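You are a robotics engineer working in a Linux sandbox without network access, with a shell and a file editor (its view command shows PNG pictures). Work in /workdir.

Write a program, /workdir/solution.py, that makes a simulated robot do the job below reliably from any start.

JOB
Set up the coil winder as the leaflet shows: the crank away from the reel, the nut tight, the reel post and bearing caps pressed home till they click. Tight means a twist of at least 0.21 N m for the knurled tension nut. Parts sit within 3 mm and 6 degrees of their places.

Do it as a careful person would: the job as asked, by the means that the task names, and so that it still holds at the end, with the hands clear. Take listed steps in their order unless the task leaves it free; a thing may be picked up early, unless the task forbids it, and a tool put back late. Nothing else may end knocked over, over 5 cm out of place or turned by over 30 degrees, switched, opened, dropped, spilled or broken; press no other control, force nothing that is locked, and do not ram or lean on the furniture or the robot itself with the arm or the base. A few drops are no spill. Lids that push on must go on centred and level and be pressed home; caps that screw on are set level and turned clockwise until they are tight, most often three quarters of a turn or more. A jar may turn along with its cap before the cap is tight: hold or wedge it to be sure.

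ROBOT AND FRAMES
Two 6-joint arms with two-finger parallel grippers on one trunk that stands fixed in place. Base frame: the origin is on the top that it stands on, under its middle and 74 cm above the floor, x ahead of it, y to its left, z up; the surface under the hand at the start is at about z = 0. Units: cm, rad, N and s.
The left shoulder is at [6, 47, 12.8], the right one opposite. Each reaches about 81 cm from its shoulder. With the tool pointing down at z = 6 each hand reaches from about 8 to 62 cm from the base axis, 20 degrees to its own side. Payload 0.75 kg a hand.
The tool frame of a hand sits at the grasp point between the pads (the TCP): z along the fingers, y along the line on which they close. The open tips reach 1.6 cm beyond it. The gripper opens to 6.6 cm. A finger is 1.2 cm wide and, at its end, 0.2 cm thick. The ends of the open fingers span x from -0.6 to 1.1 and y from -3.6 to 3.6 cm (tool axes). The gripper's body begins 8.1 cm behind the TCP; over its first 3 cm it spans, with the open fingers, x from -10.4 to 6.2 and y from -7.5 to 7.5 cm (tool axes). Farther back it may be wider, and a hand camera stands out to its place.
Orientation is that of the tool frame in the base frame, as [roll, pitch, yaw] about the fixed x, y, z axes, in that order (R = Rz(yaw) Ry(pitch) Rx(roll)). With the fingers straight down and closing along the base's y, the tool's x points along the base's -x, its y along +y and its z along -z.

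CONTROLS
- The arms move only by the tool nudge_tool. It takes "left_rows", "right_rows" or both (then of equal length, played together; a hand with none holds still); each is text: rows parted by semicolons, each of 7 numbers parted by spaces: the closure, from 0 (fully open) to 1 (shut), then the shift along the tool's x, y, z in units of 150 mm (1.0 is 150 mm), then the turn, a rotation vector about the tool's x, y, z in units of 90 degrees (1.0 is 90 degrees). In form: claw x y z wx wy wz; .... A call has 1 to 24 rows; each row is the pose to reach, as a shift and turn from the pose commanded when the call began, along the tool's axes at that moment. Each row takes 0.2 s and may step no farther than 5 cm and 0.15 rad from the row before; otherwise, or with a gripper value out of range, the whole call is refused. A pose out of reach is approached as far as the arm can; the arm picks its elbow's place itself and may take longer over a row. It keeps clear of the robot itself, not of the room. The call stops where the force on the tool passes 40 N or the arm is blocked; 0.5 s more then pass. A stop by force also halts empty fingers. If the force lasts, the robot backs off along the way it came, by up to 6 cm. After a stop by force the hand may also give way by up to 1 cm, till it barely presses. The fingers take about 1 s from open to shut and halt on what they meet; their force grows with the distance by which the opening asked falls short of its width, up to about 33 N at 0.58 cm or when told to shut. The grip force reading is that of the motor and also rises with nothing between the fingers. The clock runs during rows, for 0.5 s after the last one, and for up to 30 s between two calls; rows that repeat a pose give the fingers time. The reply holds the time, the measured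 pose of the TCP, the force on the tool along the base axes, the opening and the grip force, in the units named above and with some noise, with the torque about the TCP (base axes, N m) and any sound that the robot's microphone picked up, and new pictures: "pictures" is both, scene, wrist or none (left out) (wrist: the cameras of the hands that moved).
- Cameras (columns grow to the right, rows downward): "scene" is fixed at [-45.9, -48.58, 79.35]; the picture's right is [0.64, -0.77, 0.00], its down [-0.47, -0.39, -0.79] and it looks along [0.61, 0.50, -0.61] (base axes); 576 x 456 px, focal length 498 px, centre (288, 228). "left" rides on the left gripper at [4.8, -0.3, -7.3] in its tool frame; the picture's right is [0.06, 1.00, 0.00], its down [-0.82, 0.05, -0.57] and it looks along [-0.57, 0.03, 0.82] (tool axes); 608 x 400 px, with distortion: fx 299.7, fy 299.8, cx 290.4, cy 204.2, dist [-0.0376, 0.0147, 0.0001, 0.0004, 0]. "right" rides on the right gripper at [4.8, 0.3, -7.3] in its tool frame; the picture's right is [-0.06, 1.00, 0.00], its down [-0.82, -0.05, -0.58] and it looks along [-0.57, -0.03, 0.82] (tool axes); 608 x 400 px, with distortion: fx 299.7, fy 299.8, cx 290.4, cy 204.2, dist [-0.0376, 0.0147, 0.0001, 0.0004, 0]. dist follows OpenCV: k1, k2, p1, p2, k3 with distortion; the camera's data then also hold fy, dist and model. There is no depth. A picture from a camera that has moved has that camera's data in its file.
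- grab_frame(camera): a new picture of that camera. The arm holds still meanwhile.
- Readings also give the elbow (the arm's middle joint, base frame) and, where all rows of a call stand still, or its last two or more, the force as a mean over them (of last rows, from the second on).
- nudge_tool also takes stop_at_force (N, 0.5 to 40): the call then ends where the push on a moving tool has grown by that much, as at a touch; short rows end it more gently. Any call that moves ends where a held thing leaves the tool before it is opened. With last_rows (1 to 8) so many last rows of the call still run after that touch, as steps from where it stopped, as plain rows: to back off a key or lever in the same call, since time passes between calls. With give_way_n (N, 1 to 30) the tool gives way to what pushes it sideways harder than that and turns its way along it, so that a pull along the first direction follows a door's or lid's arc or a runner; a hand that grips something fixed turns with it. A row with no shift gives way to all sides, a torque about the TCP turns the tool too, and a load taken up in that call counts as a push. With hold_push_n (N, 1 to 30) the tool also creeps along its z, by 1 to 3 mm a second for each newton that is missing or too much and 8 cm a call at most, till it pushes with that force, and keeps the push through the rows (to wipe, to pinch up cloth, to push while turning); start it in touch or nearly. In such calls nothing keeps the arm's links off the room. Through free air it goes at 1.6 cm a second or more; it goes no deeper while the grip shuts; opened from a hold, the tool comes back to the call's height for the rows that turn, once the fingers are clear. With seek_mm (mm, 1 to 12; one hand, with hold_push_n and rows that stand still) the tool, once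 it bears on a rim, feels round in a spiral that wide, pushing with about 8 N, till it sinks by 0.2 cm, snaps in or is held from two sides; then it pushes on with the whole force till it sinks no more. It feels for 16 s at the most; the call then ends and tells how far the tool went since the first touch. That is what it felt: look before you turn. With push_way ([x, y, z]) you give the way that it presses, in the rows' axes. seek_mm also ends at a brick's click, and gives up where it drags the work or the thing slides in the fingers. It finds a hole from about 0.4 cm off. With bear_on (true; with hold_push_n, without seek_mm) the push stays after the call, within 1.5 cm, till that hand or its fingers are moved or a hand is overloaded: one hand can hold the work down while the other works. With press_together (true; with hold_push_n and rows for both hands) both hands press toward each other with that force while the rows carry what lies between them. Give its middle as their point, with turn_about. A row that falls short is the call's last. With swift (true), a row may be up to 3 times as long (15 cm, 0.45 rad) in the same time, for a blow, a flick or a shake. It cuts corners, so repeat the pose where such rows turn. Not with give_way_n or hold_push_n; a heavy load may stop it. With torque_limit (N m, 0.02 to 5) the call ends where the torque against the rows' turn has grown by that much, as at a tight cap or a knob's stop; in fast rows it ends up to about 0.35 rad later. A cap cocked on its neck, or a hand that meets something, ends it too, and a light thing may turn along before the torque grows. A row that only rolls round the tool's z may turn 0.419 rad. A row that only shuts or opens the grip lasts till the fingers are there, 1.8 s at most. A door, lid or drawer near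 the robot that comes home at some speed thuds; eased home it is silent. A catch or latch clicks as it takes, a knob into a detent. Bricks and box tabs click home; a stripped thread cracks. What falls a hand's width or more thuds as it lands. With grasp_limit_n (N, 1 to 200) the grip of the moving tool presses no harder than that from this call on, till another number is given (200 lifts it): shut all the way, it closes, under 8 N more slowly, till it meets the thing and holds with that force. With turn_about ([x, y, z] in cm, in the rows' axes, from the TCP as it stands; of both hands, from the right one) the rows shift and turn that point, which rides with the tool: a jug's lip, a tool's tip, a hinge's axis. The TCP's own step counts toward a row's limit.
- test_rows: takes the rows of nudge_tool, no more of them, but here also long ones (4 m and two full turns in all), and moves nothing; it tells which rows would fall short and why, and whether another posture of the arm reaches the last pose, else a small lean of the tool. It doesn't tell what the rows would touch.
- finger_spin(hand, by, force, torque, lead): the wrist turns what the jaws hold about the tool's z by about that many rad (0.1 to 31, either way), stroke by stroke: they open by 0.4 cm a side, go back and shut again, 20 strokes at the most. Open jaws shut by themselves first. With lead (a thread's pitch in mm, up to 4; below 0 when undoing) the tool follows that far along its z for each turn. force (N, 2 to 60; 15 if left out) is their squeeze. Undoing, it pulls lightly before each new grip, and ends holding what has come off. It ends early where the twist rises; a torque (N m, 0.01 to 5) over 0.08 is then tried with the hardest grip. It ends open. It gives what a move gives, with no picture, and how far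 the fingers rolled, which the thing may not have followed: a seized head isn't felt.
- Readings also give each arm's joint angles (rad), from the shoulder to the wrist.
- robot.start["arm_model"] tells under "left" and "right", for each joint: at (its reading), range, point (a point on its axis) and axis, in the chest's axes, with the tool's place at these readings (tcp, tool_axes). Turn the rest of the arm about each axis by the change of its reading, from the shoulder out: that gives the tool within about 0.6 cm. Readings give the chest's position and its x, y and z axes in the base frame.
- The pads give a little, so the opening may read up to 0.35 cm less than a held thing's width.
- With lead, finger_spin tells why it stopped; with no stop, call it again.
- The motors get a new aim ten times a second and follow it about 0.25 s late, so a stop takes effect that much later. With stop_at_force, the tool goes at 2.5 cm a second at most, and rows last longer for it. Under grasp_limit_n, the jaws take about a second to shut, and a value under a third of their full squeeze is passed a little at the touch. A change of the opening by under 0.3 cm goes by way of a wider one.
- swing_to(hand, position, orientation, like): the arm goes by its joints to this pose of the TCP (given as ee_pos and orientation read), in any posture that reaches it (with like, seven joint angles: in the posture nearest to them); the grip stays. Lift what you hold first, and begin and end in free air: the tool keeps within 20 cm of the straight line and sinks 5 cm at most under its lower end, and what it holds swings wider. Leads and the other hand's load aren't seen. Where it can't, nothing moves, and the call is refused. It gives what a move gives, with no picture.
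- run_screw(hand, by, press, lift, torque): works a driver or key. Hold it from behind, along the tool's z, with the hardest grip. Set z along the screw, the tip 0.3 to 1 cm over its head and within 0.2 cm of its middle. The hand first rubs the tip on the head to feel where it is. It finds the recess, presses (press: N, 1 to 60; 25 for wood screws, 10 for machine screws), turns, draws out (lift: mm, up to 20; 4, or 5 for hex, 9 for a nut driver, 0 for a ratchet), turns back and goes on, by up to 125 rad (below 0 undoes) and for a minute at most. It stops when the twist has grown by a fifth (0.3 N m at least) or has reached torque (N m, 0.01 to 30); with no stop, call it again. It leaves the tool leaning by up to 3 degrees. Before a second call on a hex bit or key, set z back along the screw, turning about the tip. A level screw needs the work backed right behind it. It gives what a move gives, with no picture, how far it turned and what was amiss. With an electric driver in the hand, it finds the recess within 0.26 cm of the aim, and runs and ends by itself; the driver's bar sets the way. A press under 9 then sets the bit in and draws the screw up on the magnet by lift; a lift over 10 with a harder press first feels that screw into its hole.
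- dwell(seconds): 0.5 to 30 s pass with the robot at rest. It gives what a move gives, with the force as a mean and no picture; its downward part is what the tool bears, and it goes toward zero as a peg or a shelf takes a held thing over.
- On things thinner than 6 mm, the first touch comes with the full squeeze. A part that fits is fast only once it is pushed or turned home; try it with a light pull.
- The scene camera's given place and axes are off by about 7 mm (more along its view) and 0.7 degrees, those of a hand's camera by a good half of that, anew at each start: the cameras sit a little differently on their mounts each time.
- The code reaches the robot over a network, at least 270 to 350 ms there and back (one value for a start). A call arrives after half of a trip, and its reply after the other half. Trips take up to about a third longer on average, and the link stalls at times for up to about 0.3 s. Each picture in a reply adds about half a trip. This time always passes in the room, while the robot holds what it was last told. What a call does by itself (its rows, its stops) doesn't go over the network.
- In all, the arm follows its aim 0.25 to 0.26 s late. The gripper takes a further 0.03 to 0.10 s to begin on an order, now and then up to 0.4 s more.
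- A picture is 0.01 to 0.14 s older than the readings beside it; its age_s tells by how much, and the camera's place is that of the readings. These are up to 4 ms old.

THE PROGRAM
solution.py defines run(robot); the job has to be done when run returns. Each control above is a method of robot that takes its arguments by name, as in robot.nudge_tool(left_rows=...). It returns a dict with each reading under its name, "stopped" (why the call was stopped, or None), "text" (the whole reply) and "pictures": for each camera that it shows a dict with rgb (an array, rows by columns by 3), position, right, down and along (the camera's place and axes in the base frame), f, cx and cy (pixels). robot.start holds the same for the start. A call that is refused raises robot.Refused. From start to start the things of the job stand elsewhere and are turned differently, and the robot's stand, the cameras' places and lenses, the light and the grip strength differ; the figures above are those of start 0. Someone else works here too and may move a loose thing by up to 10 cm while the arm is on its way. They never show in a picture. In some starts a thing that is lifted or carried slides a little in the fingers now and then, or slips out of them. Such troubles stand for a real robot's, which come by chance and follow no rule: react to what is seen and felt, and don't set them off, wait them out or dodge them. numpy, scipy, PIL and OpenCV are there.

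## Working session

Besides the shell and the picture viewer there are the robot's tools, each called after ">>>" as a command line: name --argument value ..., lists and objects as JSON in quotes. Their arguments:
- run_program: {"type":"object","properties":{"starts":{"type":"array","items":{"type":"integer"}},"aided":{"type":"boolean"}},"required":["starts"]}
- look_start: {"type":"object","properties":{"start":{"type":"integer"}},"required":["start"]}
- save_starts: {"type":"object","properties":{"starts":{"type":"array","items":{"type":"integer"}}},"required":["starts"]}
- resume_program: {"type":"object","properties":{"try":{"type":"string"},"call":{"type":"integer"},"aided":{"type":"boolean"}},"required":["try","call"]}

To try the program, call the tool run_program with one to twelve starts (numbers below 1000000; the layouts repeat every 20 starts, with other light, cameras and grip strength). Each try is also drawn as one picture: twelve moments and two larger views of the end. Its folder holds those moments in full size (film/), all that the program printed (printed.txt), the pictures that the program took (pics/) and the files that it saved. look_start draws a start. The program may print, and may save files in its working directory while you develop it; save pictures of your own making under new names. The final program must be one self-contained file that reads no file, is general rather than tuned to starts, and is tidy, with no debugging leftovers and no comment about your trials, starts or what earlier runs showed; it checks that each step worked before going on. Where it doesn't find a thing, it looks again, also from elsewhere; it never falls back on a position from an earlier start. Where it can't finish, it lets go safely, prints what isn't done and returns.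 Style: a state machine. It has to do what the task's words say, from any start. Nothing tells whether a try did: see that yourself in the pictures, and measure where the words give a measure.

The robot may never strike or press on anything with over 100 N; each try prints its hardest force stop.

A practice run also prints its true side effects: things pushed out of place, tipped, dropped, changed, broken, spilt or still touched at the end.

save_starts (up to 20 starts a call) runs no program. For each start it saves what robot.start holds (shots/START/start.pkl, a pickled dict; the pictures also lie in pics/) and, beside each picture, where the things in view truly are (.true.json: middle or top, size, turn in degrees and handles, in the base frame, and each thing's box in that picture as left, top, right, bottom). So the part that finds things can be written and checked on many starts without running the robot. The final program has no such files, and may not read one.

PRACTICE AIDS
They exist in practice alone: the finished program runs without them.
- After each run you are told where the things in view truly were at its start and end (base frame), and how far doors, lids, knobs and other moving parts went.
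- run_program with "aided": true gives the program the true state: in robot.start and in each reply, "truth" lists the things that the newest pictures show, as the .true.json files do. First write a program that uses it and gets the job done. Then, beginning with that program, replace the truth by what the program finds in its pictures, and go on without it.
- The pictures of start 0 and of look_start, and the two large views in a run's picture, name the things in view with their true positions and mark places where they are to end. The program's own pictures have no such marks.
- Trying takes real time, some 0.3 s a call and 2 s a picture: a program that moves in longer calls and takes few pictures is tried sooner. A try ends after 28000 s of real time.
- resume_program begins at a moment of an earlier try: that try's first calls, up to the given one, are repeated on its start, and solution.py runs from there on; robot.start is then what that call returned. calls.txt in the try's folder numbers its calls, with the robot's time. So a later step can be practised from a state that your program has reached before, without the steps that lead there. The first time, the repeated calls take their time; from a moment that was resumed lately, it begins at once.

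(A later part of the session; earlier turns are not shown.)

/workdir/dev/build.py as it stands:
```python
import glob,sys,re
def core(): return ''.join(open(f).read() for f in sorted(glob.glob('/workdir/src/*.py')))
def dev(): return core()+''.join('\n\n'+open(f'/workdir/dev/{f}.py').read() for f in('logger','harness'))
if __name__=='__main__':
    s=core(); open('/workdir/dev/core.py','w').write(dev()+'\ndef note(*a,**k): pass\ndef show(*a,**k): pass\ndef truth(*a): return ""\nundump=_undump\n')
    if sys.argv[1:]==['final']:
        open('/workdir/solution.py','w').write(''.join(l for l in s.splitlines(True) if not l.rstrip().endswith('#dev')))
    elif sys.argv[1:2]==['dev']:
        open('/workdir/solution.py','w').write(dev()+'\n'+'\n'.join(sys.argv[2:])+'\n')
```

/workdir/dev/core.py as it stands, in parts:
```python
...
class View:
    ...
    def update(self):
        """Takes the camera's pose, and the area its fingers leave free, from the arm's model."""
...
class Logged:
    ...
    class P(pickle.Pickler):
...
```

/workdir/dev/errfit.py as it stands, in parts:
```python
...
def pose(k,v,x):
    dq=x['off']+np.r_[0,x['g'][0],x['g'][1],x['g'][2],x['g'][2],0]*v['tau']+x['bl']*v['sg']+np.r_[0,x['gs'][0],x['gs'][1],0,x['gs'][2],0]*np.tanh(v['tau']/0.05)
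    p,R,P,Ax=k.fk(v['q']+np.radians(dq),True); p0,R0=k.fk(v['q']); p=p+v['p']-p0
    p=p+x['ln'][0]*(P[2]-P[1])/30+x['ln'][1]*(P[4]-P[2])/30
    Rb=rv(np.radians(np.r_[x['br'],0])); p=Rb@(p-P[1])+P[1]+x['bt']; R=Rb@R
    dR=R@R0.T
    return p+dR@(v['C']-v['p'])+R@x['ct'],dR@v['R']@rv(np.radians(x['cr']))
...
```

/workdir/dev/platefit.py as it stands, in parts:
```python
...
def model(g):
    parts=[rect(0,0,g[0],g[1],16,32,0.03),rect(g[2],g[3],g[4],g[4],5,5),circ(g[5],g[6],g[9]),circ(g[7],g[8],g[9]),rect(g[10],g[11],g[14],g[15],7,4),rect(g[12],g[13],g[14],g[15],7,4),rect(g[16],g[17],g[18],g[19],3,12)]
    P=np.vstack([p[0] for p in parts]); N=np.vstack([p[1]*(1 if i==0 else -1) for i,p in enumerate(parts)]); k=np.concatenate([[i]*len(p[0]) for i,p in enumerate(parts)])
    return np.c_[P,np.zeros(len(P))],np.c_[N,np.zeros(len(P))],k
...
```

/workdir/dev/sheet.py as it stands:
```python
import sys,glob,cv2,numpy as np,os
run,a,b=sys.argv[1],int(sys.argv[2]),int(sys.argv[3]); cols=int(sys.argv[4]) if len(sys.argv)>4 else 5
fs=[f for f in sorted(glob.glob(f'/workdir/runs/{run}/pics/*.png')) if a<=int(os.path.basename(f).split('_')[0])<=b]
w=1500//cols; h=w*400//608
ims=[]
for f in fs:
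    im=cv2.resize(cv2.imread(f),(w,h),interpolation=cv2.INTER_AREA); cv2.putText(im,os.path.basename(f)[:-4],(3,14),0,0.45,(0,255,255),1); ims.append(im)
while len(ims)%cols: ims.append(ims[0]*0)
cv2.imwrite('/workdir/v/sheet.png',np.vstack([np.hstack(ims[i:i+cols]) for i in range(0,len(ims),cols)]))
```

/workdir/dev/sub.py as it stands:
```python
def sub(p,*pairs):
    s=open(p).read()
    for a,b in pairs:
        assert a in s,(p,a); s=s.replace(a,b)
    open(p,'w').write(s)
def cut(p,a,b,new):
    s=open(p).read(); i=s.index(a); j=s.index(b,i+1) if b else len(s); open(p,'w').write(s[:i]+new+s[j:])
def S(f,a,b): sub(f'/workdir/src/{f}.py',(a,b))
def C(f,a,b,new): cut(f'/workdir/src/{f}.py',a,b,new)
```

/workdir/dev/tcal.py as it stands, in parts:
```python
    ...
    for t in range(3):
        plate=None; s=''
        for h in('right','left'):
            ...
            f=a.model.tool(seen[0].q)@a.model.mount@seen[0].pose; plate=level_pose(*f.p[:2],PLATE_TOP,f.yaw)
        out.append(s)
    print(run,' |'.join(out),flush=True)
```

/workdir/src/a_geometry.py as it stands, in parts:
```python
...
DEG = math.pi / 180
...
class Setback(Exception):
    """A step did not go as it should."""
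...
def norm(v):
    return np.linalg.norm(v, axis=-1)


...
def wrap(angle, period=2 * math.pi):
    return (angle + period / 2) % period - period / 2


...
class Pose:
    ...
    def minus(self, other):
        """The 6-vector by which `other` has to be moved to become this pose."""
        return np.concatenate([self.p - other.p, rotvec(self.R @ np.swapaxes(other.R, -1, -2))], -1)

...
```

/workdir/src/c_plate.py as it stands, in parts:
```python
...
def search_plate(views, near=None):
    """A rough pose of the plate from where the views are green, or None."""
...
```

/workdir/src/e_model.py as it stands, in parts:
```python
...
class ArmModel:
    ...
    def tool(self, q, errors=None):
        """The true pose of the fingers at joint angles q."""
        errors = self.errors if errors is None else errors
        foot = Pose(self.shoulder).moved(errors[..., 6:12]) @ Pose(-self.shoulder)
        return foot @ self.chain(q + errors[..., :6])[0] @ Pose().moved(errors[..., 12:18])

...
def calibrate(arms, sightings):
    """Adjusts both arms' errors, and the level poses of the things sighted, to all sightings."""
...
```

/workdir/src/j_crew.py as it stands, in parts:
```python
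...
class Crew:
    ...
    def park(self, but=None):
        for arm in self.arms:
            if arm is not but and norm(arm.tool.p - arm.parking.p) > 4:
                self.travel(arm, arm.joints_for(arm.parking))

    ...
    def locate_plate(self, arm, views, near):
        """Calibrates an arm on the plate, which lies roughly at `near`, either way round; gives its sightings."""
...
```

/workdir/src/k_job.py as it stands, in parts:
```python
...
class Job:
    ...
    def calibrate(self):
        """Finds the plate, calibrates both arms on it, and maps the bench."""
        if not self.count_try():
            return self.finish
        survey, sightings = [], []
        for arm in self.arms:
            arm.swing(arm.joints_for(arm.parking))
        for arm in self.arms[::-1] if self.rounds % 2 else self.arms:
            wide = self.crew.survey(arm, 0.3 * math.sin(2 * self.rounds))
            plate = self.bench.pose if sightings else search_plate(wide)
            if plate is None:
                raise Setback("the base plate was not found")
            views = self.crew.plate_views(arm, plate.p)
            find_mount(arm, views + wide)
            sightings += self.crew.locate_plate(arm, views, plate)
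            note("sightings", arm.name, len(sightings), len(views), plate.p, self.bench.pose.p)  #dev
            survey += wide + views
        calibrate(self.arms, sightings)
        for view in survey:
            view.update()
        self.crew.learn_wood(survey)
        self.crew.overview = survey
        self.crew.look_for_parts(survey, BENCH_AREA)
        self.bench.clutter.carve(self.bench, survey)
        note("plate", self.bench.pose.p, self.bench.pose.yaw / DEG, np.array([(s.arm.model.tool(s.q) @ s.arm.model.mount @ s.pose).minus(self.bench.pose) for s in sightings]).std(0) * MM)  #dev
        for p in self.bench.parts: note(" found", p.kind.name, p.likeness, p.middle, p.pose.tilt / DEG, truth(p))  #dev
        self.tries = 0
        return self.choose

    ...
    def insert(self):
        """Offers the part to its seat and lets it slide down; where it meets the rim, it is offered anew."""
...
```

```bash
cd /workdir && python3 - <<'EOF'
import sys; sys.path.insert(0,'dev')
from sub import *
S('k_job','''        survey, sightings = [], []
''','''        if self.tries > 1:
            self.arms.reverse()
        survey, sightings = [], []
''')
S('k_job','''        for arm in self.arms[::-1] if self.rounds % 2 else self.arms:
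            wide = self.crew.survey(arm, 0.3 * math.sin(2 * self.rounds))
''','''        for arm in self.arms:
            wide = self.crew.survey(arm, 0.3 * math.sin(2 * (self.tries - 1)))
''')
cut('dev/tcal.py',"        plate=None; s=''","        out.append(s)",'''        s=''; S=[]
        try:
          for h in('right','left'):
            e=np.zeros(18); e[:6]=rng.normal(size=6)*[1,.22,.24,2.7,1.4,1.9]*DEG*K
            a=A[h]; a.model.errors=np.r_[np.zeros(6),true[h][6:]]
            for v in V[h]:
                v.__dict__.setdefault('q0',v.q); v.q=v.q0+true[h][:6]-e[:6]; v.update()
            plate=j.bench.pose if S else search_plate(V[h][:12])
            if plate is None: raise Setback('none')
            s+=f' ({norm(plate.p-P.p):.1f},{wrap(plate.yaw-P.yaw,math.pi)/DEG:.0f})'
            t0=time.process_time(); seen=j.crew.locate_plate(a,V[h][12:],plate); s+=f'{len(seen)}'; S+=seen
          calibrate(j.arms,S)
          r=np.array([(x.arm.model.tool(x.q)@x.arm.model.mount@x.pose).minus(j.bench.pose) for x in S])
          s+=f' r{norm(r[:,:3]).max()*10:.1f}'+(' FLIP' if abs(wrap(j.bench.pose.yaw-P.yaw))>1 else '')
        except Setback: s+='!'+str((e[3:6]/DEG).round(0))
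''')
sub('dev/tcal.py',("flush=True","round(time.process_time()-t0,1),flush=True"))
EOF
python3 dev/build.py; (./py dev/tcal.py 029 1 2 > /tmp/a.txt & ./py dev/tcal.py 028 2 2 > /tmp/b.txt; wait); cat /tmp/a.txt /tmp/b.txt
```

```text
029_start73  (5.9,1)8 (0.7,-1)8 r0.5 | (1.6,1)8 (1.4,2)8 r0.5 | (7.1,6)8 (5.1,5)![11.  2.  3.] 0.4
029_start78  (3.3,0)8 (0.9,1)8 r0.5 | (3.3,0)8 (1.1,-1)8 r0.5 | (4.0,0)8 (0.1,-0)8 r0.5 0.6
029_start80  (3.5,-5)8 (1.3,1)8 r0.3 | (1.2,-0)8 (1.3,-2)8 r0.4 | (2.9,-0)8 (0.3,0)8 r0.4 0.7
029_start82  (3.3,0)8 (3.6,-3)8 r0.6 | (9.1,-5)8 (3.1,-3)8 r0.6 | (2.7,0)8 (0.9,1)8 r0.7 0.7
029_start85  (4.1,-6)8 (0.9,-1)8 r0.4 | (2.0,-1)8 (2.1,2)8 r0.4 | (1.0,-1)8 (1.0,1)8 r0.5 0.7
029_start87  (13.6,-6)8 (0.9,-1)8 r0.7 | (5.7,-1)8 (1.7,-2)8 r0.6 | (7.5,-1)8 (1.0,1)8 r0.6 0.6
029_start89  (2.8,5)8 (0.9,1)8 r0.5 | (2.6,-0)8 (2.3,2)8 r0.5 | (2.3,-40)![-9.  5. -2.] 0.5
029_start90  (1.9,0)8 (2.7,3)8 r0.7 | (5.5,0)8 (0.7,-1)8 r0.7 | (12.2,0)![17. -2. -3.] 0.5
029_start92  (5.4,-5)8 (1.7,-2)8 r0.5 | (2.2,5)8 (2.9,3)8 r0.4 | (3.8,0)8 (1.3,1)8 r0.4 0.6
029_start93  (4.5,1)8 (1.2,1)8 r0.6 | (3.7,1)8 (0.4,1)8 r0.5 | (4.5,1)8 (0.9,-1)8 r0.5 0.5
029_start95  (6.8,10)8 (1.2,1)8 r0.6 | (0.6,0)8 (1.0,-2)8 r0.6 | (7.7,5)8 (1.2,1)8 r0.6 0.6
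029_start97  (4.1,-0)8 (1.6,2)8 r0.4 | (5.7,-0)8 (0.3,-0)8 r0.4 | (6.7,-0)8 (2.1,-2)8 r0.4 0.6
028_start60  (8.3,-5)8 (0.3,-0)8 r0.5 | (1.7,-0)8 (0.6,0)8 r0.6 | (8.3,-0)8 (1.6,1)8 r0.6 0.6
028_start61  (4.2,5)8 (0.3,0)8 r0.7 | (10.8,10)8 (3.2,4)8 r0.7 | (2.8,-5)8 (1.2,-1)8 r0.6 0.6
028_start62  (10.8,10)7 (1.5,2)8 r0.6 | (2.7,0)7 (1.6,2)8 r0.6 | (5.8,0)7 (0.9,1)8 r0.6 0.7
028_start63  (2.8,-10)8 (3.3,-4)8 r0.6 | (3.0,-0)8 (1.2,2)8 r0.5 | (4.8,-0)8 (2.4,-2)8 r0.6 0.6
028_start64  (3.3,10)8 (2.8,3)8 r0.5 | (2.6,0)8 (0.4,-1)8 r0.4 | (3.6,-5)8 (1.1,-2)8 r0.4 0.7
028_start66  (2.1,1)8 (1.3,-2)8 r0.5 | (9.1,-4)8 (0.5,0)8 r0.5 | (7.8,1)8 (2.2,-3)8 r0.5 0.6
028_start70  (8.6,10)8 (1.7,2)8 r0.6 | (12.3,0)8 (1.9,-2)8 r0.7 | (2.6,0)8 (2.8,3)8 r0.6 0.6
028_start73  (8.4,1)8 (2.2,2)8 r0.6 | (6.1,1)8 (0.7,1)8 r0.6 | (4.5,1)8 (1.4,-1)8 r0.5 0.6
028_start74  (7.8,5)8 (1.5,3)8 r0.5 | (3.6,0)8 (2.9,-3)8 r0.5 | (3.3,-5)8 (0.9,-1)8 r0.5 0.6
028_start77  (3.0,-0)8 (0.3,-0)8 r0.3 | (4.5,-0)8 (1.9,2)8 r0.3 | (6.4,-5)8 (2.8,-3)8 r0.3 0.6
028_start78  (3.1,5)8 (0.1,-0)8 r0.5 | (2.9,0)8 (0.8,-1)8 r0.5 | (2.0,0)8 (1.4,2)8 r0.5 0.6
028_start79  (4.2,11)8 (1.7,2)8 r0.7 | (2.7,1)8 (0.1,-0)8 r0.7 | (2.8,-4)8 (0.4,-1)8 r0.8 0.6
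```

```bash
cd /workdir
python3 dev/build.py dev "STOP=lambda j,s:_R[0].last['t']>2800"
```

```text
(no output)
```

>>> run_program --starts '[100,102,107,108,110,120,121,122,123,124]' --aided true

```text
start 100: the program ran to its end; ended at 1245 s after 678 calls; force stops 0; side effects: none; picture: runs/033_start100/film.png
truly, at the start (base frame, cm): winder upright middle [19.3, 17.6, 3.9], turned 133.0 degrees; winder upright middle [36.3, 4.3, 3.9], turned -170.0 degrees; crank mandrel middle [28.1, -34.1, 3.0], turned -90.0 degrees; cork brake disc middle [3.2, 19.4, 0.4], turned 97.0 degrees; copper wire reel middle [19.9, 30.7, 2.0], turned -72.0 degrees; blue collar middle [2.5, 33.7, 0.6], turned -6.0 degrees; guide pin middle [30.0, 6.4, 2.3], turned 25.0 degrees; guide roller middle [33.0, -1.5, 1.0], turned 31.0 degrees; guide pin middle [37.8, -9.0, 2.3], turned 30.0 degrees; guide roller middle [37.0, -32.0, 1.0], turned -85.0 degrees; bearing cap middle [20.6, -28.3, 0.9], turned 30.0 degrees; bearing cap middle [10.3, -5.4, 0.9], turned -73.0 degrees; reel post middle [28.9, 37.3, 4.7], turned 7.0 degrees; knurled tension nut middle [27.7, 31.0, 0.7], turned 154.0 degrees; leaflet middle [52.5, -7.4, 13.3], turned -96.0 degrees; g clamp middle [47.5, 35.0, 1.3], turned 82.0 degrees
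truly, at the end (base frame, cm): winder upright middle [18.6, -6.0, 4.7], turned 90.0 degrees; winder upright middle [18.6, -17.4, 4.7], turned -90.0 degrees; crank mandrel middle [18.6, -13.2, 7.7], turned -90.0 degrees; copper wire reel middle [23.8, 3.6, 5.6], turned -11.0 degrees; blue collar middle [23.8, 3.6, 8.2], turned -37.0 degrees; guide pin middle [26.4, -10.4, 3.1], turned 126.0 degrees; guide roller middle [26.4, -10.4, 3.4], turned 167.0 degrees; guide roller middle [26.4, -3.4, 3.4], turned -114.0 degrees; bearing cap middle [18.6, -6.0, 8.7], turned -90.0 degrees; bearing cap middle [18.6, -17.4, 8.7], turned 90.0 degrees; reel post middle [23.8, 3.6, 5.6], turned 89.0 degrees; knurled tension nut middle [23.8, 3.6, 9.5], turned -113.0 degrees; g clamp middle [47.5, 35.0, 1.3], turned 82.0 degrees; yellow bead pack middle [49.5, 51.5, 1.8], turned 5.0 degrees; adjustable spanner middle [49.5, -49.0, 0.8], turned -98.0 degrees; red hook pack middle [57.2, 34.0, 1.8], turned -88.0 degrees
The coil winder is set up.

start 102: the program ran to its end; ended at 1557 s after 816 calls; force stops 0; side effects: none; picture: runs/033_start102/film.png
truly, at the start (base frame, cm): winder upright middle [43.9, 38.4, 0.8], turned -34.0 degrees; winder upright middle [27.8, 55.7, 3.9], turned 15.0 degrees; crank mandrel middle [33.1, -19.1, 3.0], turned -90.0 degrees; cork brake disc middle [17.8, 24.4, 0.4], turned 106.0 degrees; copper wire reel middle [6.6, 8.5, 2.0], turned -19.0 degrees; blue collar middle [26.8, 46.3, 0.6], turned 107.0 degrees; guide pin middle [12.5, 22.9, 2.3], turned 20.0 degrees; guide roller middle [21.5, -30.2, 1.0], turned -53.0 degrees; guide pin middle [11.5, 34.6, 0.6], turned 11.0 degrees; guide roller middle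 [11.8, -9.0, 1.0], turned -133.0 degrees; bearing cap middle [40.4, -28.6, 0.9], turned -32.0 degrees; bearing cap middle [37.2, 6.6, 0.9], turned -79.0 degrees; reel post middle [24.7, 35.8, 4.7], turned 17.0 degrees; knurled tension nut middle [36.1, 23.5, 0.7], turned 27.0 degrees; copper elbow middle [52.5, -50.0, 1.3], turned -50.0 degrees; adjustable spanner middle [54.5, -34.0, 0.8], turned -98.0 degrees
truly, at the end (base frame, cm): winder upright middle [23.6, -2.4, 4.7], turned -90.0 degrees; winder upright middle [23.6, 9.0, 4.7], turned -90.0 degrees; crank mandrel middle [23.6, 1.6, 7.7], turned -90.0 degrees; cork brake disc middle [28.8, 18.6, 3.2], turned 5.0 degrees; copper wire reel middle [28.8, 18.6, 5.6], turned 0.0 degrees; blue collar middle [28.8, 18.6, 8.2], turned 72.0 degrees; guide pin middle [31.4, 11.6, 3.1], turned -161.0 degrees; guide roller middle [31.4, 4.6, 3.4], turned -94.0 degrees; guide roller middle [31.4, 11.6, 3.4], turned 152.0 degrees; bearing cap middle [23.6, 9.0, 8.7], turned -90.0 degrees; bearing cap middle [23.6, -2.4, 8.7], turned 90.0 degrees; knurled tension nut middle [28.8, 18.6, 9.5], turned 166.0 degrees; copper elbow middle [52.5, -50.0, 1.3], turned -50.0 degrees; g clamp middle [52.5, 50.0, 1.3], turned 82.0 degrees; adjustable spanner middle [54.5, -34.0, 0.8], turned -98.0 degrees; grey felt pack middle [62.0, 37.0, 1.8], turned -93.0 degrees
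Setback in state pick: the fingers did not get round the guide roller
Setback in state pick: the fingers did not get round the guide roller
Setback in state pick: the fingers did not get round the guide roller
The coil winder is set up.

start 107: the program ran to its end; ended at 1119 s after 663 calls; force stops 0; side effects: none; picture: runs/033_start107/film.png
truly, at the start (base frame, cm): winder upright middle [23.5, 23.9, 3.9], turned -149.0 degrees; winder upright middle [42.2, 26.5, 3.9], turned 137.0 degrees; crank mandrel middle [33.1, -29.1, 3.0], turned -90.0 degrees; cork brake disc middle [20.7, 18.1, 0.4], turned 168.0 degrees; copper wire reel middle [37.0, 45.3, 2.0], turned 102.0 degrees; blue collar middle [17.3, 28.1, 0.6], turned -1.0 degrees; guide pin middle [34.7, 38.7, 2.3], turned -71.0 degrees; guide roller middle [16.3, -30.6, 1.0], turned 80.0 degrees; guide pin middle [22.9, 34.6, 2.3], turned -64.0 degrees; guide roller middle [39.2, -19.9, 1.0], turned -102.0 degrees; bearing cap middle [38.9, -11.8, 0.9], turned 85.0 degrees; bearing cap middle [39.4, -1.3, 0.9], turned -113.0 degrees; reel post middle [38.0, 14.0, 4.7], turned 48.0 degrees; knurled tension nut middle [23.3, 45.7, 0.7], turned 127.0 degrees; leaflet middle [54.5, -3.5, 13.3], turned -92.0 degrees; g clamp middle [52.5, 40.0, 1.3], turned 82.0 degrees
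truly, at the end (base frame, cm): winder upright middle [23.6, -1.0, 4.7], turned -90.0 degrees; winder upright middle [23.6, -12.4, 4.7], turned 90.0 degrees; crank mandrel middle [23.6, -8.3, 7.7], turned -90.0 degrees; cork brake disc middle [28.8, 8.6, 3.2], turned 128.0 degrees; copper wire reel middle [28.8, 8.6, 5.6], turned 137.0 degrees; blue collar middle [28.8, 8.6, 8.2], turned 63.0 degrees; guide pin middle [31.4, -5.4, 3.1], turned 130.0 degrees; guide roller middle [31.5, 1.6, 3.4], turned -33.0 degrees; guide pin middle [31.4, 1.6, 3.1], turned 1.0 degrees; guide roller middle [31.4, -5.4, 3.4], turned -5.0 degrees; bearing cap middle [23.6, -1.0, 8.7], turned 90.0 degrees; bearing cap middle [23.6, -12.4, 8.7], turned -90.0 degrees; knurled tension nut middle [28.8, 8.6, 9.5], turned 85.0 degrees; g clamp middle [52.5, 40.0, 1.3], turned 82.0 degrees; adjustable spanner middle [54.5, -44.0, 0.8], turned -98.0 degrees; yellow bead pack middle [54.5, 56.5, 1.8], turned 5.0 degrees
The coil winder is set up.

start 108: the program ran to its end; ended at 1216 s after 678 calls; force stops 0; side effects: none; picture: runs/033_start108/film.png
truly, at the start (base frame, cm): winder upright middle [22.5, 25.4, 3.9], turned 41.0 degrees; winder upright middle [47.6, 23.2, 3.9], turned -90.0 degrees; crank mandrel middle [33.1, -29.1, 3.0], turned -90.0 degrees; cork brake disc middle [41.7, 27.7, 0.4], turned 179.0 degrees; copper wire reel middle [6.8, 18.6, 2.0], turned 171.0 degrees; blue collar middle [17.7, 35.8, 0.6], turned -166.0 degrees; guide pin middle [14.7, 29.8, 2.3], turned -57.0 degrees; guide roller middle [8.6, -7.6, 1.0], turned 46.0 degrees; guide pin middle [14.5, 14.7, 2.3], turned -168.0 degrees; guide roller middle [34.3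, -47.3, 1.0], turned -43.0 degrees; bearing cap middle [38.3, -7.4, 0.9], turned -146.0 degrees; bearing cap middle [46.2, -30.0, 0.9], turned 118.0 degrees; reel post middle [36.7, 36.0, 4.7], turned -145.0 degrees; knurled tension nut middle [23.7, 34.6, 0.7], turned 99.0 degrees; leaflet middle [53.4, -2.0, 13.3], turned -90.0 degrees; g clamp middle [52.5, 40.0, 1.3], turned 82.0 degrees
truly, at the end (base frame, cm): winder upright middle [23.6, -1.0, 4.7], turned 90.0 degrees; winder upright middle [23.6, -12.4, 4.7], turned -90.0 degrees; crank mandrel middle [23.6, -8.3, 7.7], turned -90.0 degrees; cork brake disc middle [28.8, 8.6, 3.2], turned -150.0 degrees; copper wire reel middle [28.8, 8.6, 5.6], turned 115.0 degrees; blue collar middle [28.8, 8.6, 8.2], turned 117.0 degrees; guide roller middle [31.4, -5.4, 3.4], turned -162.0 degrees; guide pin middle [31.4, 1.6, 3.1], turned 118.0 degrees; guide roller middle [31.5, 1.6, 3.4], turned -79.0 degrees; bearing cap middle [23.6, -12.4, 8.7], turned 90.0 degrees; bearing cap middle [23.6, -1.0, 8.7], turned -90.0 degrees; knurled tension nut middle [28.8, 8.6, 9.5], turned -41.0 degrees; g clamp middle [52.5, 40.0, 1.3], turned 82.0 degrees; adjustable spanner middle [54.5, -44.0, 0.8], turned -98.0 degrees; copper elbow middle [52.5, -60.0, 1.3], turned -50.0 degrees; oil can middle [65.5, -52.0, 9.3], turned 70.0 degrees
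The coil winder is set up.

start 110: the program ran to its end; ended at 1281 s after 697 calls; force stops 0; side effects: none; picture: runs/033_start110/film.png
truly, at the start (base frame, cm): winder upright middle [22.0, 20.8, 2.0], turned -179.0 degrees; winder upright middle [13.4, 17.4, 3.9], turned 48.0 degrees; crank mandrel middle [33.1, -29.1, 3.0], turned -90.0 degrees; cork brake disc middle [12.6, -1.7, 0.4], turned -103.0 degrees; copper wire reel middle [25.1, 34.4, 2.0], turned 84.0 degrees; blue collar middle [9.1, 33.1, 0.6], turned 97.0 degrees; guide pin middle [3.8, 29.7, 2.3], turned -32.0 degrees; guide roller middle [24.3, -51.9, 1.0], turned -47.0 degrees; guide pin middle [6.9, -2.4, 2.3], turned -151.0 degrees; guide roller middle [36.9, -15.4, 1.0], turned 43.0 degrees; bearing cap middle [12.4, -13.3, 0.9], turned 59.0 degrees; bearing cap middle [41.5, -36.2, 0.9], turned 123.0 degrees; reel post middle [22.4, 43.8, 4.7], turned -25.0 degrees; knurled tension nut middle [38.4, 44.6, 0.7], turned 176.0 degrees; leaflet middle [52.9, -3.8, 13.3], turned -87.0 degrees; g clamp middle [52.5, 40.0, 1.3], turned 82.0 degrees
truly, at the end (base frame, cm): winder upright middle [23.6, -12.4, 4.7], turned 90.0 degrees; winder upright middle [23.6, -1.0, 4.7], turned -90.0 degrees; crank mandrel middle [23.6, -8.3, 7.7], turned -90.0 degrees; copper wire reel middle [28.8, 8.6, 5.6], turned -37.0 degrees; blue collar middle [28.8, 8.6, 8.2], turned 42.0 degrees; guide roller middle [31.4, 1.6, 3.4], turned -30.0 degrees; guide pin middle [31.4, -5.4, 3.1], turned 22.0 degrees; guide roller middle [31.4, -5.4, 3.4], turned 18.0 degrees; bearing cap middle [23.6, -12.4, 8.7], turned -90.0 degrees; bearing cap middle [23.6, -1.0, 8.7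], turned -90.0 degrees; knurled tension nut middle [28.8, 8.6, 9.5], turned 16.0 degrees; g clamp middle [52.5, 40.0, 1.3], turned 82.0 degrees; adjustable spanner middle [54.5, -44.0, 0.8], turned -98.0 degrees; yellow bead pack middle [54.5, 56.5, 1.8], turned 5.0 degrees; copper elbow middle [52.5, -60.0, 1.3], turned -50.0 degrees; red hook pack middle [62.2, 39.0, 1.8], turned -88.0 degrees
Setback in state carry: the left arm stopped: stopped in row 1 (left hand): the held thing left the tool; the commanded pose is now the measured one
The coil winder is set up.

start 120: the program ran to its end; ended at 1261 s after 681 calls; force stops 0; side effects: none; picture: runs/033_start120/film.png
truly, at the start (base frame, cm): winder upright middle [19.3, 17.5, 3.9], turned 133.0 degrees; winder upright middle [36.3, 4.3, 3.9], turned -170.0 degrees; crank mandrel middle [28.1, -34.1, 3.0], turned -90.0 degrees; cork brake disc middle [3.3, 19.4, 0.4], turned 97.0 degrees; copper wire reel middle [19.9, 30.7, 2.0], turned -72.0 degrees; blue collar middle [2.5, 33.7, 0.6], turned -6.0 degrees; guide pin middle [30.0, 6.4, 2.3], turned 25.0 degrees; guide roller middle [33.0, -1.5, 1.0], turned 31.0 degrees; guide pin middle [37.8, -9.1, 2.3], turned 30.0 degrees; guide roller middle [37.0, -32.0, 1.0], turned -85.0 degrees; bearing cap middle [20.6, -28.3, 0.9], turned 30.0 degrees; bearing cap middle [10.3, -5.4, 0.9], turned -73.0 degrees; reel post middle [28.9, 37.3, 4.7], turned 7.0 degrees; knurled tension nut middle [27.8, 31.0, 0.7], turned 154.0 degrees; g clamp middle [47.5, 35.0, 1.3], turned 82.0 degrees; leaflet middle [52.5, -7.4, 13.3], turned -96.0 degrees
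truly, at the end (base frame, cm): winder upright middle [18.6, -6.0, 4.7], turned 90.0 degrees; winder upright middle [18.6, -17.4, 4.7], turned -90.0 degrees; crank mandrel middle [18.6, -13.2, 7.7], turned -90.0 degrees; copper wire reel middle [23.8, 3.6, 5.6], turned -1.0 degrees; blue collar middle [23.8, 3.6, 8.2], turned -45.0 degrees; guide pin middle [26.4, -10.4, 3.1], turned -49.0 degrees; guide roller middle [26.4, -10.4, 3.4], turned 166.0 degrees; guide pin middle [26.4, -3.4, 3.1], turned 96.0 degrees; guide roller middle [26.4, -3.4, 3.4], turned -113.0 degrees; bearing cap middle [18.6, -6.0, 8.7], turned -90.0 degrees; bearing cap middle [18.6, -17.4, 8.7], turned 90.0 degrees; knurled tension nut middle [23.8, 3.6, 9.5], turned -116.0 degrees; g clamp middle [47.5, 35.0, 1.3], turned 82.0 degrees; yellow bead pack middle [49.5, 51.5, 1.8], turned 5.0 degrees; adjustable spanner middle [49.5, -49.0, 0.8], turned -98.0 degrees; red hook pack middle [57.2, 34.0, 1.8], turned -88.0 degrees
The coil winder is set up.

start 121: the program ran to its end; ended at 1264 s after 695 calls; force stops 0; side effects: none; picture: runs/033_start121/film.png
truly, at the start (base frame, cm): winder upright middle [31.0, 46.9, 3.9], turned -32.0 degrees; winder upright middle [11.6, 23.5, 3.9], turned 142.0 degrees; crank mandrel middle [33.1, -29.1, 3.0], turned -90.0 degrees; cork brake disc middle [13.7, -6.4, 0.4], turned -9.0 degrees; copper wire reel middle [30.5, 36.3, 2.0], turned 107.0 degrees; blue collar middle [48.0, 24.5, 0.6], turned -104.0 degrees; guide roller middle [40.2, -16.7, 1.0], turned -150.0 degrees; guide pin middle [4.8, 14.4, 2.3], turned 126.0 degrees; guide roller middle [11.4, -19.5, 1.0], turned -110.0 degrees; bearing cap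 middle [37.6, -9.6, 0.9], turned 82.0 degrees; reel post middle [36.3, 11.0, 4.7], turned -110.0 degrees; knurled tension nut middle [3.7, 33.5, 0.7], turned 10.0 degrees; leaflet middle [55.9, -5.8, 13.3], turned -97.0 degrees; g clamp middle [52.5, 40.0, 1.3], turned 82.0 degrees; grey felt pack middle [62.0, 27.0, 1.8], turned -93.0 degrees; red hook pack middle [62.2, 39.0, 1.8], turned -88.0 degrees
truly, at the end (base frame, cm): winder upright middle [23.6, -12.4, 4.7], turned 90.0 degrees; winder upright middle [23.6, -1.0, 4.7], turned -90.0 degrees; crank mandrel middle [23.6, -8.2, 7.7], turned -90.0 degrees; cork brake disc middle [28.8, 8.6, 3.2], turned -170.0 degrees; copper wire reel middle [28.8, 8.6, 5.6], turned 10.0 degrees; guide pin middle [31.4, -5.4, 3.1], turned -47.0 degrees; guide roller middle [31.4, -5.4, 3.4], turned -140.0 degrees; guide pin middle [31.4, 1.6, 3.1], turned -136.0 degrees; guide roller middle [31.4, 1.7, 3.4], turned 139.0 degrees; bearing cap middle [23.6, -12.4, 8.7], turned 90.0 degrees; bearing cap middle [23.6, -1.0, 8.7], turned -90.0 degrees; knurled tension nut middle [28.8, 8.6, 9.5], turned -78.0 degrees; g clamp middle [52.5, 40.0, 1.3], turned 82.0 degrees; adjustable spanner middle [54.5, -44.0, 0.8], turned -98.0 degrees; yellow bead pack middle [54.5, 56.5, 1.8], turned 5.0 degrees; copper elbow middle [52.5, -60.0, 1.3], turned -50.0 degrees
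The coil winder is set up.

start 122: the program ran to its end; ended at 1498 s after 809 calls; force stops 0; side effects: none; picture: runs/033_start122/film.png
truly, at the start (base frame, cm): winder upright middle [43.9, 38.4, 0.8], turned -34.0 degrees; winder upright middle [27.8, 55.7, 3.9], turned 15.0 degrees; crank mandrel middle [33.1, -19.1, 3.0], turned -90.0 degrees; cork brake disc middle [17.8, 24.4, 0.4], turned 106.0 degrees; copper wire reel middle [6.6, 8.5, 2.0], turned -19.0 degrees; blue collar middle [26.8, 46.3, 0.6], turned 107.0 degrees; guide pin middle [12.5, 22.9, 2.3], turned 20.0 degrees; guide roller middle [21.5, -30.2, 1.0], turned -53.0 degrees; guide pin middle [11.5, 34.6, 0.6], turned 11.0 degrees; guide roller middle [11.8, -9.0, 1.0], turned -133.0 degrees; bearing cap middle [40.4, -28.6, 0.9], turned -32.0 degrees; bearing cap middle [37.2, 6.6, 0.9], turned -79.0 degrees; reel post middle [24.7, 35.8, 4.7], turned 17.0 degrees; knurled tension nut middle [36.1, 23.5, 0.7], turned 27.0 degrees; copper elbow middle [52.5, -50.0, 1.3], turned -50.0 degrees; adjustable spanner middle [54.5, -34.0, 0.8], turned -98.0 degrees
truly, at the end (base frame, cm): winder upright middle [23.6, -2.4, 4.7], turned -90.0 degrees; winder upright middle [23.6, 9.0, 4.7], turned -90.0 degrees; crank mandrel middle [23.6, 1.7, 7.7], turned -90.0 degrees; cork brake disc middle [28.8, 18.6, 3.2], turned 4.0 degrees; copper wire reel middle [28.8, 18.6, 5.6], turned -4.0 degrees; blue collar middle [28.8, 18.6, 8.2], turned 73.0 degrees; guide pin middle [31.4, 11.6, 3.1], turned -164.0 degrees; guide roller middle [31.4, 4.6, 3.4], turned 67.0 degrees; guide pin middle [31.4, 4.6, 3.1], turned 31.0 degrees; guide roller middle [31.4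, 11.6, 3.4], turned -98.0 degrees; bearing cap middle [23.6, 9.0, 8.7], turned 90.0 degrees; bearing cap middle [23.6, -2.4, 8.7], turned 90.0 degrees; knurled tension nut middle [28.8, 18.6, 9.5], turned -13.0 degrees; copper elbow middle [52.5, -50.0, 1.3], turned -50.0 degrees; g clamp middle [52.5, 50.0, 1.3], turned 82.0 degrees; adjustable spanner middle [54.5, -34.0, 0.8], turned -98.0 degrees
Setback in state pick: the left arm stopped: stopped in row 5 (left hand): the held thing left the tool; the commanded pose is now the measured one
The coil winder is set up.

start 123: the program ran to its end; ended at 1372 s after 734 calls; force stops 0; side effects: none; picture: runs/033_start123/film.png
truly, at the start (base frame, cm): winder upright middle [13.4, 3.8, 3.9], turned 144.0 degrees; winder upright middle [40.0, 7.5, 3.9], turned 118.0 degrees; crank mandrel middle [33.1, -29.1, 3.0], turned -90.0 degrees; cork brake disc middle [29.7, 42.3, 0.4], turned -63.0 degrees; copper wire reel middle [10.6, 17.2, 2.0], turned -166.0 degrees; guide pin middle [37.0, 3.4, 2.3], turned -38.0 degrees; guide roller middle [10.8, -5.4, 1.0], turned -13.0 degrees; guide pin middle [25.3, 15.9, 2.3], turned 148.0 degrees; bearing cap middle [10.2, -30.8, 0.9], turned 54.0 degrees; bearing cap middle [38.4, -5.5, 0.9], turned 72.0 degrees; reel post middle [18.4, 18.7, 4.7], turned 83.0 degrees; knurled tension nut middle [50.2, 25.1, 0.7], turned 55.0 degrees; leaflet middle [56.7, -6.5, 13.3], turned -93.0 degrees; g clamp middle [52.5, 40.0, 1.3], turned 82.0 degrees; grey felt pack middle [62.0, 27.0, 1.8], turned -93.0 degrees; red hook pack middle [62.2, 39.0, 1.8], turned -88.0 degrees
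truly, at the end (base frame, cm): winder upright middle [23.6, -1.0, 4.7], turned 90.0 degrees; winder upright middle [23.6, -12.4, 4.7], turned 90.0 degrees; crank mandrel middle [23.6, -8.3, 7.7], turned -90.0 degrees; copper wire reel middle [28.8, 8.6, 5.6], turned 126.0 degrees; blue collar middle [28.8, 8.6, 8.2], turned 14.0 degrees; guide roller middle [31.4, 1.6, 3.4], turned 76.0 degrees; guide roller middle [31.4, -5.4, 3.4], turned 165.0 degrees; bearing cap middle [23.6, -1.0, 8.7], turned 90.0 degrees; bearing cap middle [23.6, -12.4, 8.7], turned 90.0 degrees; reel post middle [28.8, 8.6, 5.6], turned -1.0 degrees; knurled tension nut middle [28.8, 8.6, 9.5], turned -1.0 degrees; g clamp middle [52.5, 40.0, 1.3], turned 82.0 degrees; adjustable spanner middle [54.5, -44.0, 0.8], turned -98.0 degrees; yellow bead pack middle [54.5, 56.5, 1.8], turned 5.0 degrees; copper elbow middle [52.5, -60.0, 1.3], turned -50.0 degrees; red hook pack middle [62.2, 39.0, 1.8], turned -88.0 degrees
The coil winder is set up.

start 124: the program ran to its end; ended at 2865 s after 1130 calls; force stops 0; side effects: none; picture: runs/033_start124/film.png
truly, at the start (base frame, cm): winder upright middle [26.7, 14.1, 3.9], turned -97.0 degrees; winder upright middle [10.1, 14.0, 3.9], turned -35.0 degrees; crank mandrel middle [33.1, -29.1, 3.0], turned -90.0 degrees; cork brake disc middle [18.9, 23.4, 0.4], turned 158.0 degrees; copper wire reel middle [7.8, 33.4, 2.0], turned -98.0 degrees; blue collar middle [7.7, 21.1, 0.6], turned -33.0 degrees; guide pin middle [17.1, 17.1, 2.3], turned -168.0 degrees; guide roller middle [12.5, -20.5, 1.0], turned -141.0 degrees; guide pin middle [16.5, 5.0, 2.3], turned 163.0 degrees; guide roller middle [36.2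, -49.7, 1.0], turned -140.0 degrees; bearing cap middle [26.2, -22.3, 0.9], turned -36.0 degrees; bearing cap middle [39.5, 3.1, 0.9], turned -140.0 degrees; reel post middle [41.6, 38.4, 4.7], turned -22.0 degrees; knurled tension nut middle [17.7, 30.3, 0.7], turned 167.0 degrees; adjustable spanner middle [54.5, -44.0, 0.8], turned -98.0 degrees; copper elbow middle [52.5, -60.0, 1.3], turned -50.0 degrees
truly, at the end (base frame, cm): winder upright middle [23.6, -12.4, 4.7], turned -90.0 degrees; winder upright middle [23.6, -1.0, 4.7], turned -90.0 degrees; crank mandrel middle [28.8, -13.2, 3.4], turned -88.0 degrees; cork brake disc middle [28.8, 8.6, 3.2], turned 129.0 degrees; copper wire reel middle [28.8, 8.6, 5.6], turned -118.0 degrees; blue collar middle [28.8, 8.6, 8.2], turned -115.0 degrees; guide pin middle [31.4, 1.6, 3.1], turned 26.0 degrees; guide roller middle [31.4, -5.4, 3.4], turned -66.0 degrees; guide pin middle [31.4, -5.4, 3.1], turned 142.0 degrees; guide roller middle [31.4, 1.6, 3.4], turned -177.0 degrees; bearing cap middle [26.9, -23.0, 0.9], turned -35.0 degrees; bearing cap middle [39.5, 3.1, 0.9], turned -140.0 degrees; knurled tension nut middle [28.8, 8.6, 9.5], turned 58.0 degrees; g clamp middle [52.5, 40.0, 1.3], turned 82.0 degrees; adjustable spanner middle [54.5, -44.0, 0.8], turned -98.0 degrees; yellow bead pack middle [54.5, 56.5, 1.8], turned 5.0 degrees
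Setback in state carry: the right arm stopped: stopped in row 14 (right hand): the held thing left the tool; the commanded pose is now the measured one
```

```bash
cd /workdir && grep -n "SETBACK" runs/033_start124/notes.txt runs/033_start102/notes.txt | cut -c1-120; a=$(grep SETBACK runs/033_start124/notes.txt | head -1 | cut -d' ' -f1); ./n 033_start124 $((a-14)) $((a+90)) "has bearing" | head -50
```

```text
runs/033_start124/notes.txt:311:578 1036s SETBACK carry the right arm stopped: stopped in row 14 (right hand): the held 
runs/033_start102/notes.txt:70:128 302s SETBACK pick the fingers did not get round the guide roller
runs/033_start102/notes.txt:92:144 355s SETBACK pick the fingers did not get round the guide roller
runs/033_start102/notes.txt:165:236 563s SETBACK pick the fingers did not get round the guide roller
565 1009s check 0.89 190 [0.07 0.09 -1.95 -0.06 0.1 0.06] T[0.84 0.25 0.] y-90.0 t0
565 1009s == plan crank mandrel right -0.45 2.00 3.60 lean 0.01 0.00 True [23.52 -6.72 7.7]
567 1019s look 0.79 132 [-0.12 -0.28 -0. -0. 0. -0.14] T[1.55 -8.67 0.02] y-90.0 t8
574 1028s between 0.69 T[1.55 -8.67 0.02] y-90.0 t8
576 1031s closed 1.91 32.90 [-0.97 -0.61 -1.25 -0.05 0.06 -0.05]
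578 1036s SETBACK carry the right arm stopped: stopped in row 14 (right hand): the held thing left the tool; the commanded pose is now the measured one
578 1036s lose crank mandrel [23.46 -7.3 11.38]
667 1323s has crank mandrel 0.54 [53.37 -43.92 1.57] 83.89 T[-245.68 307.23 18.31] y-88.0 t56
```

```bash
cd /workdir && a=$(grep SETBACK runs/033_start102/notes.txt | head -1 | cut -d' ' -f1); ./n 033_start102 $((a-24)) $((a+70)) "has [^g]\|has guide pin" | head -40
```

```text
105 262s expected T[-0.41 0.37 0.17] y21.0 t1 lean 54.34 [-0.7 -0.42 -0.58] 1.05
105 262s held [0.31 0.37 0.6 0.58 0.63 0.55 0.89 0.91 0.69 0.46 0.74 0.48 0.74 0.01 0.49 0.24 0.14 0.23 0.13 0.25 0.06 0.22 0.11 0.12 0.02 0.05 0.03 -0.04] [-0.03 0.08 0.
105 262s plate 0.82 112 [-0.43 0.14 0. 0. 0. -0.]
109 266s settled [0.41 0.57 -1.31 0.03 0.22 0.06]
119 276s sunk -0.02 [-0.3 -0.69 -0.16 -0.16 0.22 0.07] [-8.2, 7.1, 8.4] 0
120 278s pressed [-0.29 -0.9 -0.12 0.22 0.42 0.41] [-7.1, 5.3, 8.7] 0
124 285s check 0.82 66 [-0.06 0.05 1.3 -0.45 1.11 -0.1] T[-0.42 0.27 0.] y21.0 t0
124 285s == plan guide roller left 2.80 3.20 4.80 lean 0.00 0.00 True [31.48 11.57 2.4]
125 298s look 0.68 96 [-1.67 1.44 -0.02 -0. 0. 0.] T[2.43 -2.25 0.03] y-133.0 t0
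128 302s lose guide roller [11.56 -8.77 1.]
128 302s SETBACK pick the fingers did not get round the guide roller
135 330s has guide roller 0.69 [21.23 -30.22 0.99] 0.00 T[2.69 0.16 0.05] y-53.0 t0
135 330s has guide roller 0.74 [11.7 -8.82 1.] 0.00 T[0.96 -1.79 0.] y-133.0 t0
135 330s == plan guide roller left 2.95 3.20 4.80 lean 0.00 0.00 True [31.48 11.57 2.4]
138 348s look 0.67 97 [-1.4 0.73 -0.02 -0. -0. 0.] T[2.36 -2.52 0.02] y-133.0 t0
144 355s lose guide roller [11.56 -8.75 1.]
144 355s SETBACK pick the fingers did not get round the guide roller
151 383s has guide roller 0.69 [21.23 -30.22 0.99] 0.00 T[2.69 0.16 0.05] y-53.0 t0
151 383s has guide roller 0.73 [11.71 -8.83 1.] 0.00 T[0.89 -1.68 0.] y-133.0 t0
151 383s == plan guide roller left 2.98 3.20 4.80 lean 10.00 10.00 True [31.48 11.57 2.4]
154 401s look 0.82 100 [-1.52 1.35 -0.02 0. 0. 0.] T[2.42 -3.03 0.02] y-133.0 t0
161 410s between 0.42 T[2.42 -3.03 0.02] y-133.0 t0
163 412s closed 2.97 33.00 [0.24 -0.69 -0.33 0.1 0.07 -0.09]
165 418s expected T[-1.5 0.54 -0.86] y154.0 t0 lean 9.87 [-0.13 -0.11 -0.99] 2.97
165 418s held [0.21 0.19 0.19 0.17 0.27 0.27 0.81 0.81 0.7 0.67 0.71 0.07 0.19 0.16 0.18 0.15 0.13 0.14 0.21 0.16 0.18 0.21 0.18 0.1 0.11 0.06 0.08 -0.05] [-0.06 -0.02 1.
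165 418s plate 0.91 97 [-0.67 0.07 0.01 0. 0. 0.09]
169 422s settled [-0.1 -0.16 -0.3 0. 0.18 -0.27]
188 441s sunk -0.02 [1.19 -0.39 -0.24 -0.07 -0.2 -0.14] [3.0, -3.2, 10.0] 0
189 443s pressed [1.26 -0.42 -0.24 -0.07 -0.2 -0.14] [-4.4, 6.0, 4.7] 0
193 449s check 0.89 77 [0.24 -0.36 -0.31 0.27 0.48 0.03] T[-0.84 0.27 0.] y152.0 t0
196 460s asked right True [21.52 -29.96 1.84] 23.03 [0. -0. -1.] [-0.66 0.75 -0.] 4.80 4.81
196 460s == plan guide roller right 3.32 3.20 4.80 lean 0.00 0.00 False [14. 0. 0.]
198 462s asked right True [21.3 -31.06 4.67] 22.08 [0. -0. -1.] [-0.66 0.75 -0.] 6.60 6.59
```

```bash
cd /workdir && ./n 033_start124 667 2000 "has bearing" | head -40; grep -A1 "left the tool" runs/0*/notes.txt | grep -v "^--" | cut -c1-110 | sed 's/the \(left\|right\) arm stopped: stopped//' | grep SETBACK; for f in $(grep -l "left the tool" runs/0*/notes.txt); do grep -A3 "left the tool" $f | grep " lose " | sed "s|^|$f |" ; done
```

```text
667 1323s has crank mandrel 0.54 [53.37 -43.92 1.57] 83.89 T[-245.68 307.23 18.31] y-88.0 t56
975 2355s has crank mandrel 0.52 [48.41 -16.98 1.57] 83.89 T[-196.1 37.76 18.32] y-88.0 t56
runs/017_start8/notes.txt:453 984s SETBACK tighten  in row 2 (left hand): the hel
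runs/019_start19/notes.txt:317 626s SETBACK carry  in row 9 (left hand): the held
runs/024_start3/notes.txt:481 854s SETBACK run_nut  in row 1 (left hand): the hel
runs/027_start15/notes.txt:583 1074s SETBACK recover  in row 4 (left hand): the h
runs/028_start61/notes.txt:85 200s SETBACK carry  in row 1 (right hand): the hel
runs/033_start110/notes.txt:516 967s SETBACK carry  in row 1 (left hand): the hel
runs/033_start122/notes.txt:633 1172s SETBACK pick  in row 5 (left hand): the hel
runs/033_start124/notes.txt:578 1036s SETBACK carry  in row 14 (right hand): the
runs/019_start19/notes.txt 317 626s lose copper wire reel [32.66 26.25 13.05]
runs/027_start15/notes.txt 583 1074s lose winder upright [ 24.03 -12.07  10.57]
runs/028_start61/notes.txt 85 200s lose guide pin [15.78 -0.28  6.04]
runs/033_start110/notes.txt 516 967s lose winder upright [13.12 17.03  7.79]
runs/033_start122/notes.txt 633 1172s lose winder upright [44.11 38.13  4.54]
runs/033_start124/notes.txt 578 1036s lose crank mandrel [23.46 -7.3  11.38]
```

```bash
cd /workdir && ls runs/033_start124/pics | grep png | sort -n | sed 's/_right.png/r/; s/_left.png/l/' | awk '$1+0>610 && $1+0<680' | tr '\n' ' '; ./py dev/sheet.py 033_start124 625 655 4
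```

```text
618l 621r 628r 632r 638r 639r 640r 641r 644r 645r 646r 647r 648r 649r 650r 651r 652r 653r 654r 655r 656r 657r 658r 659r 660l 661l 662l 664l 665l 666l 667l 668l 669l 670l 671l 672l 674r 675r 676r 677r 678r 679r 
```

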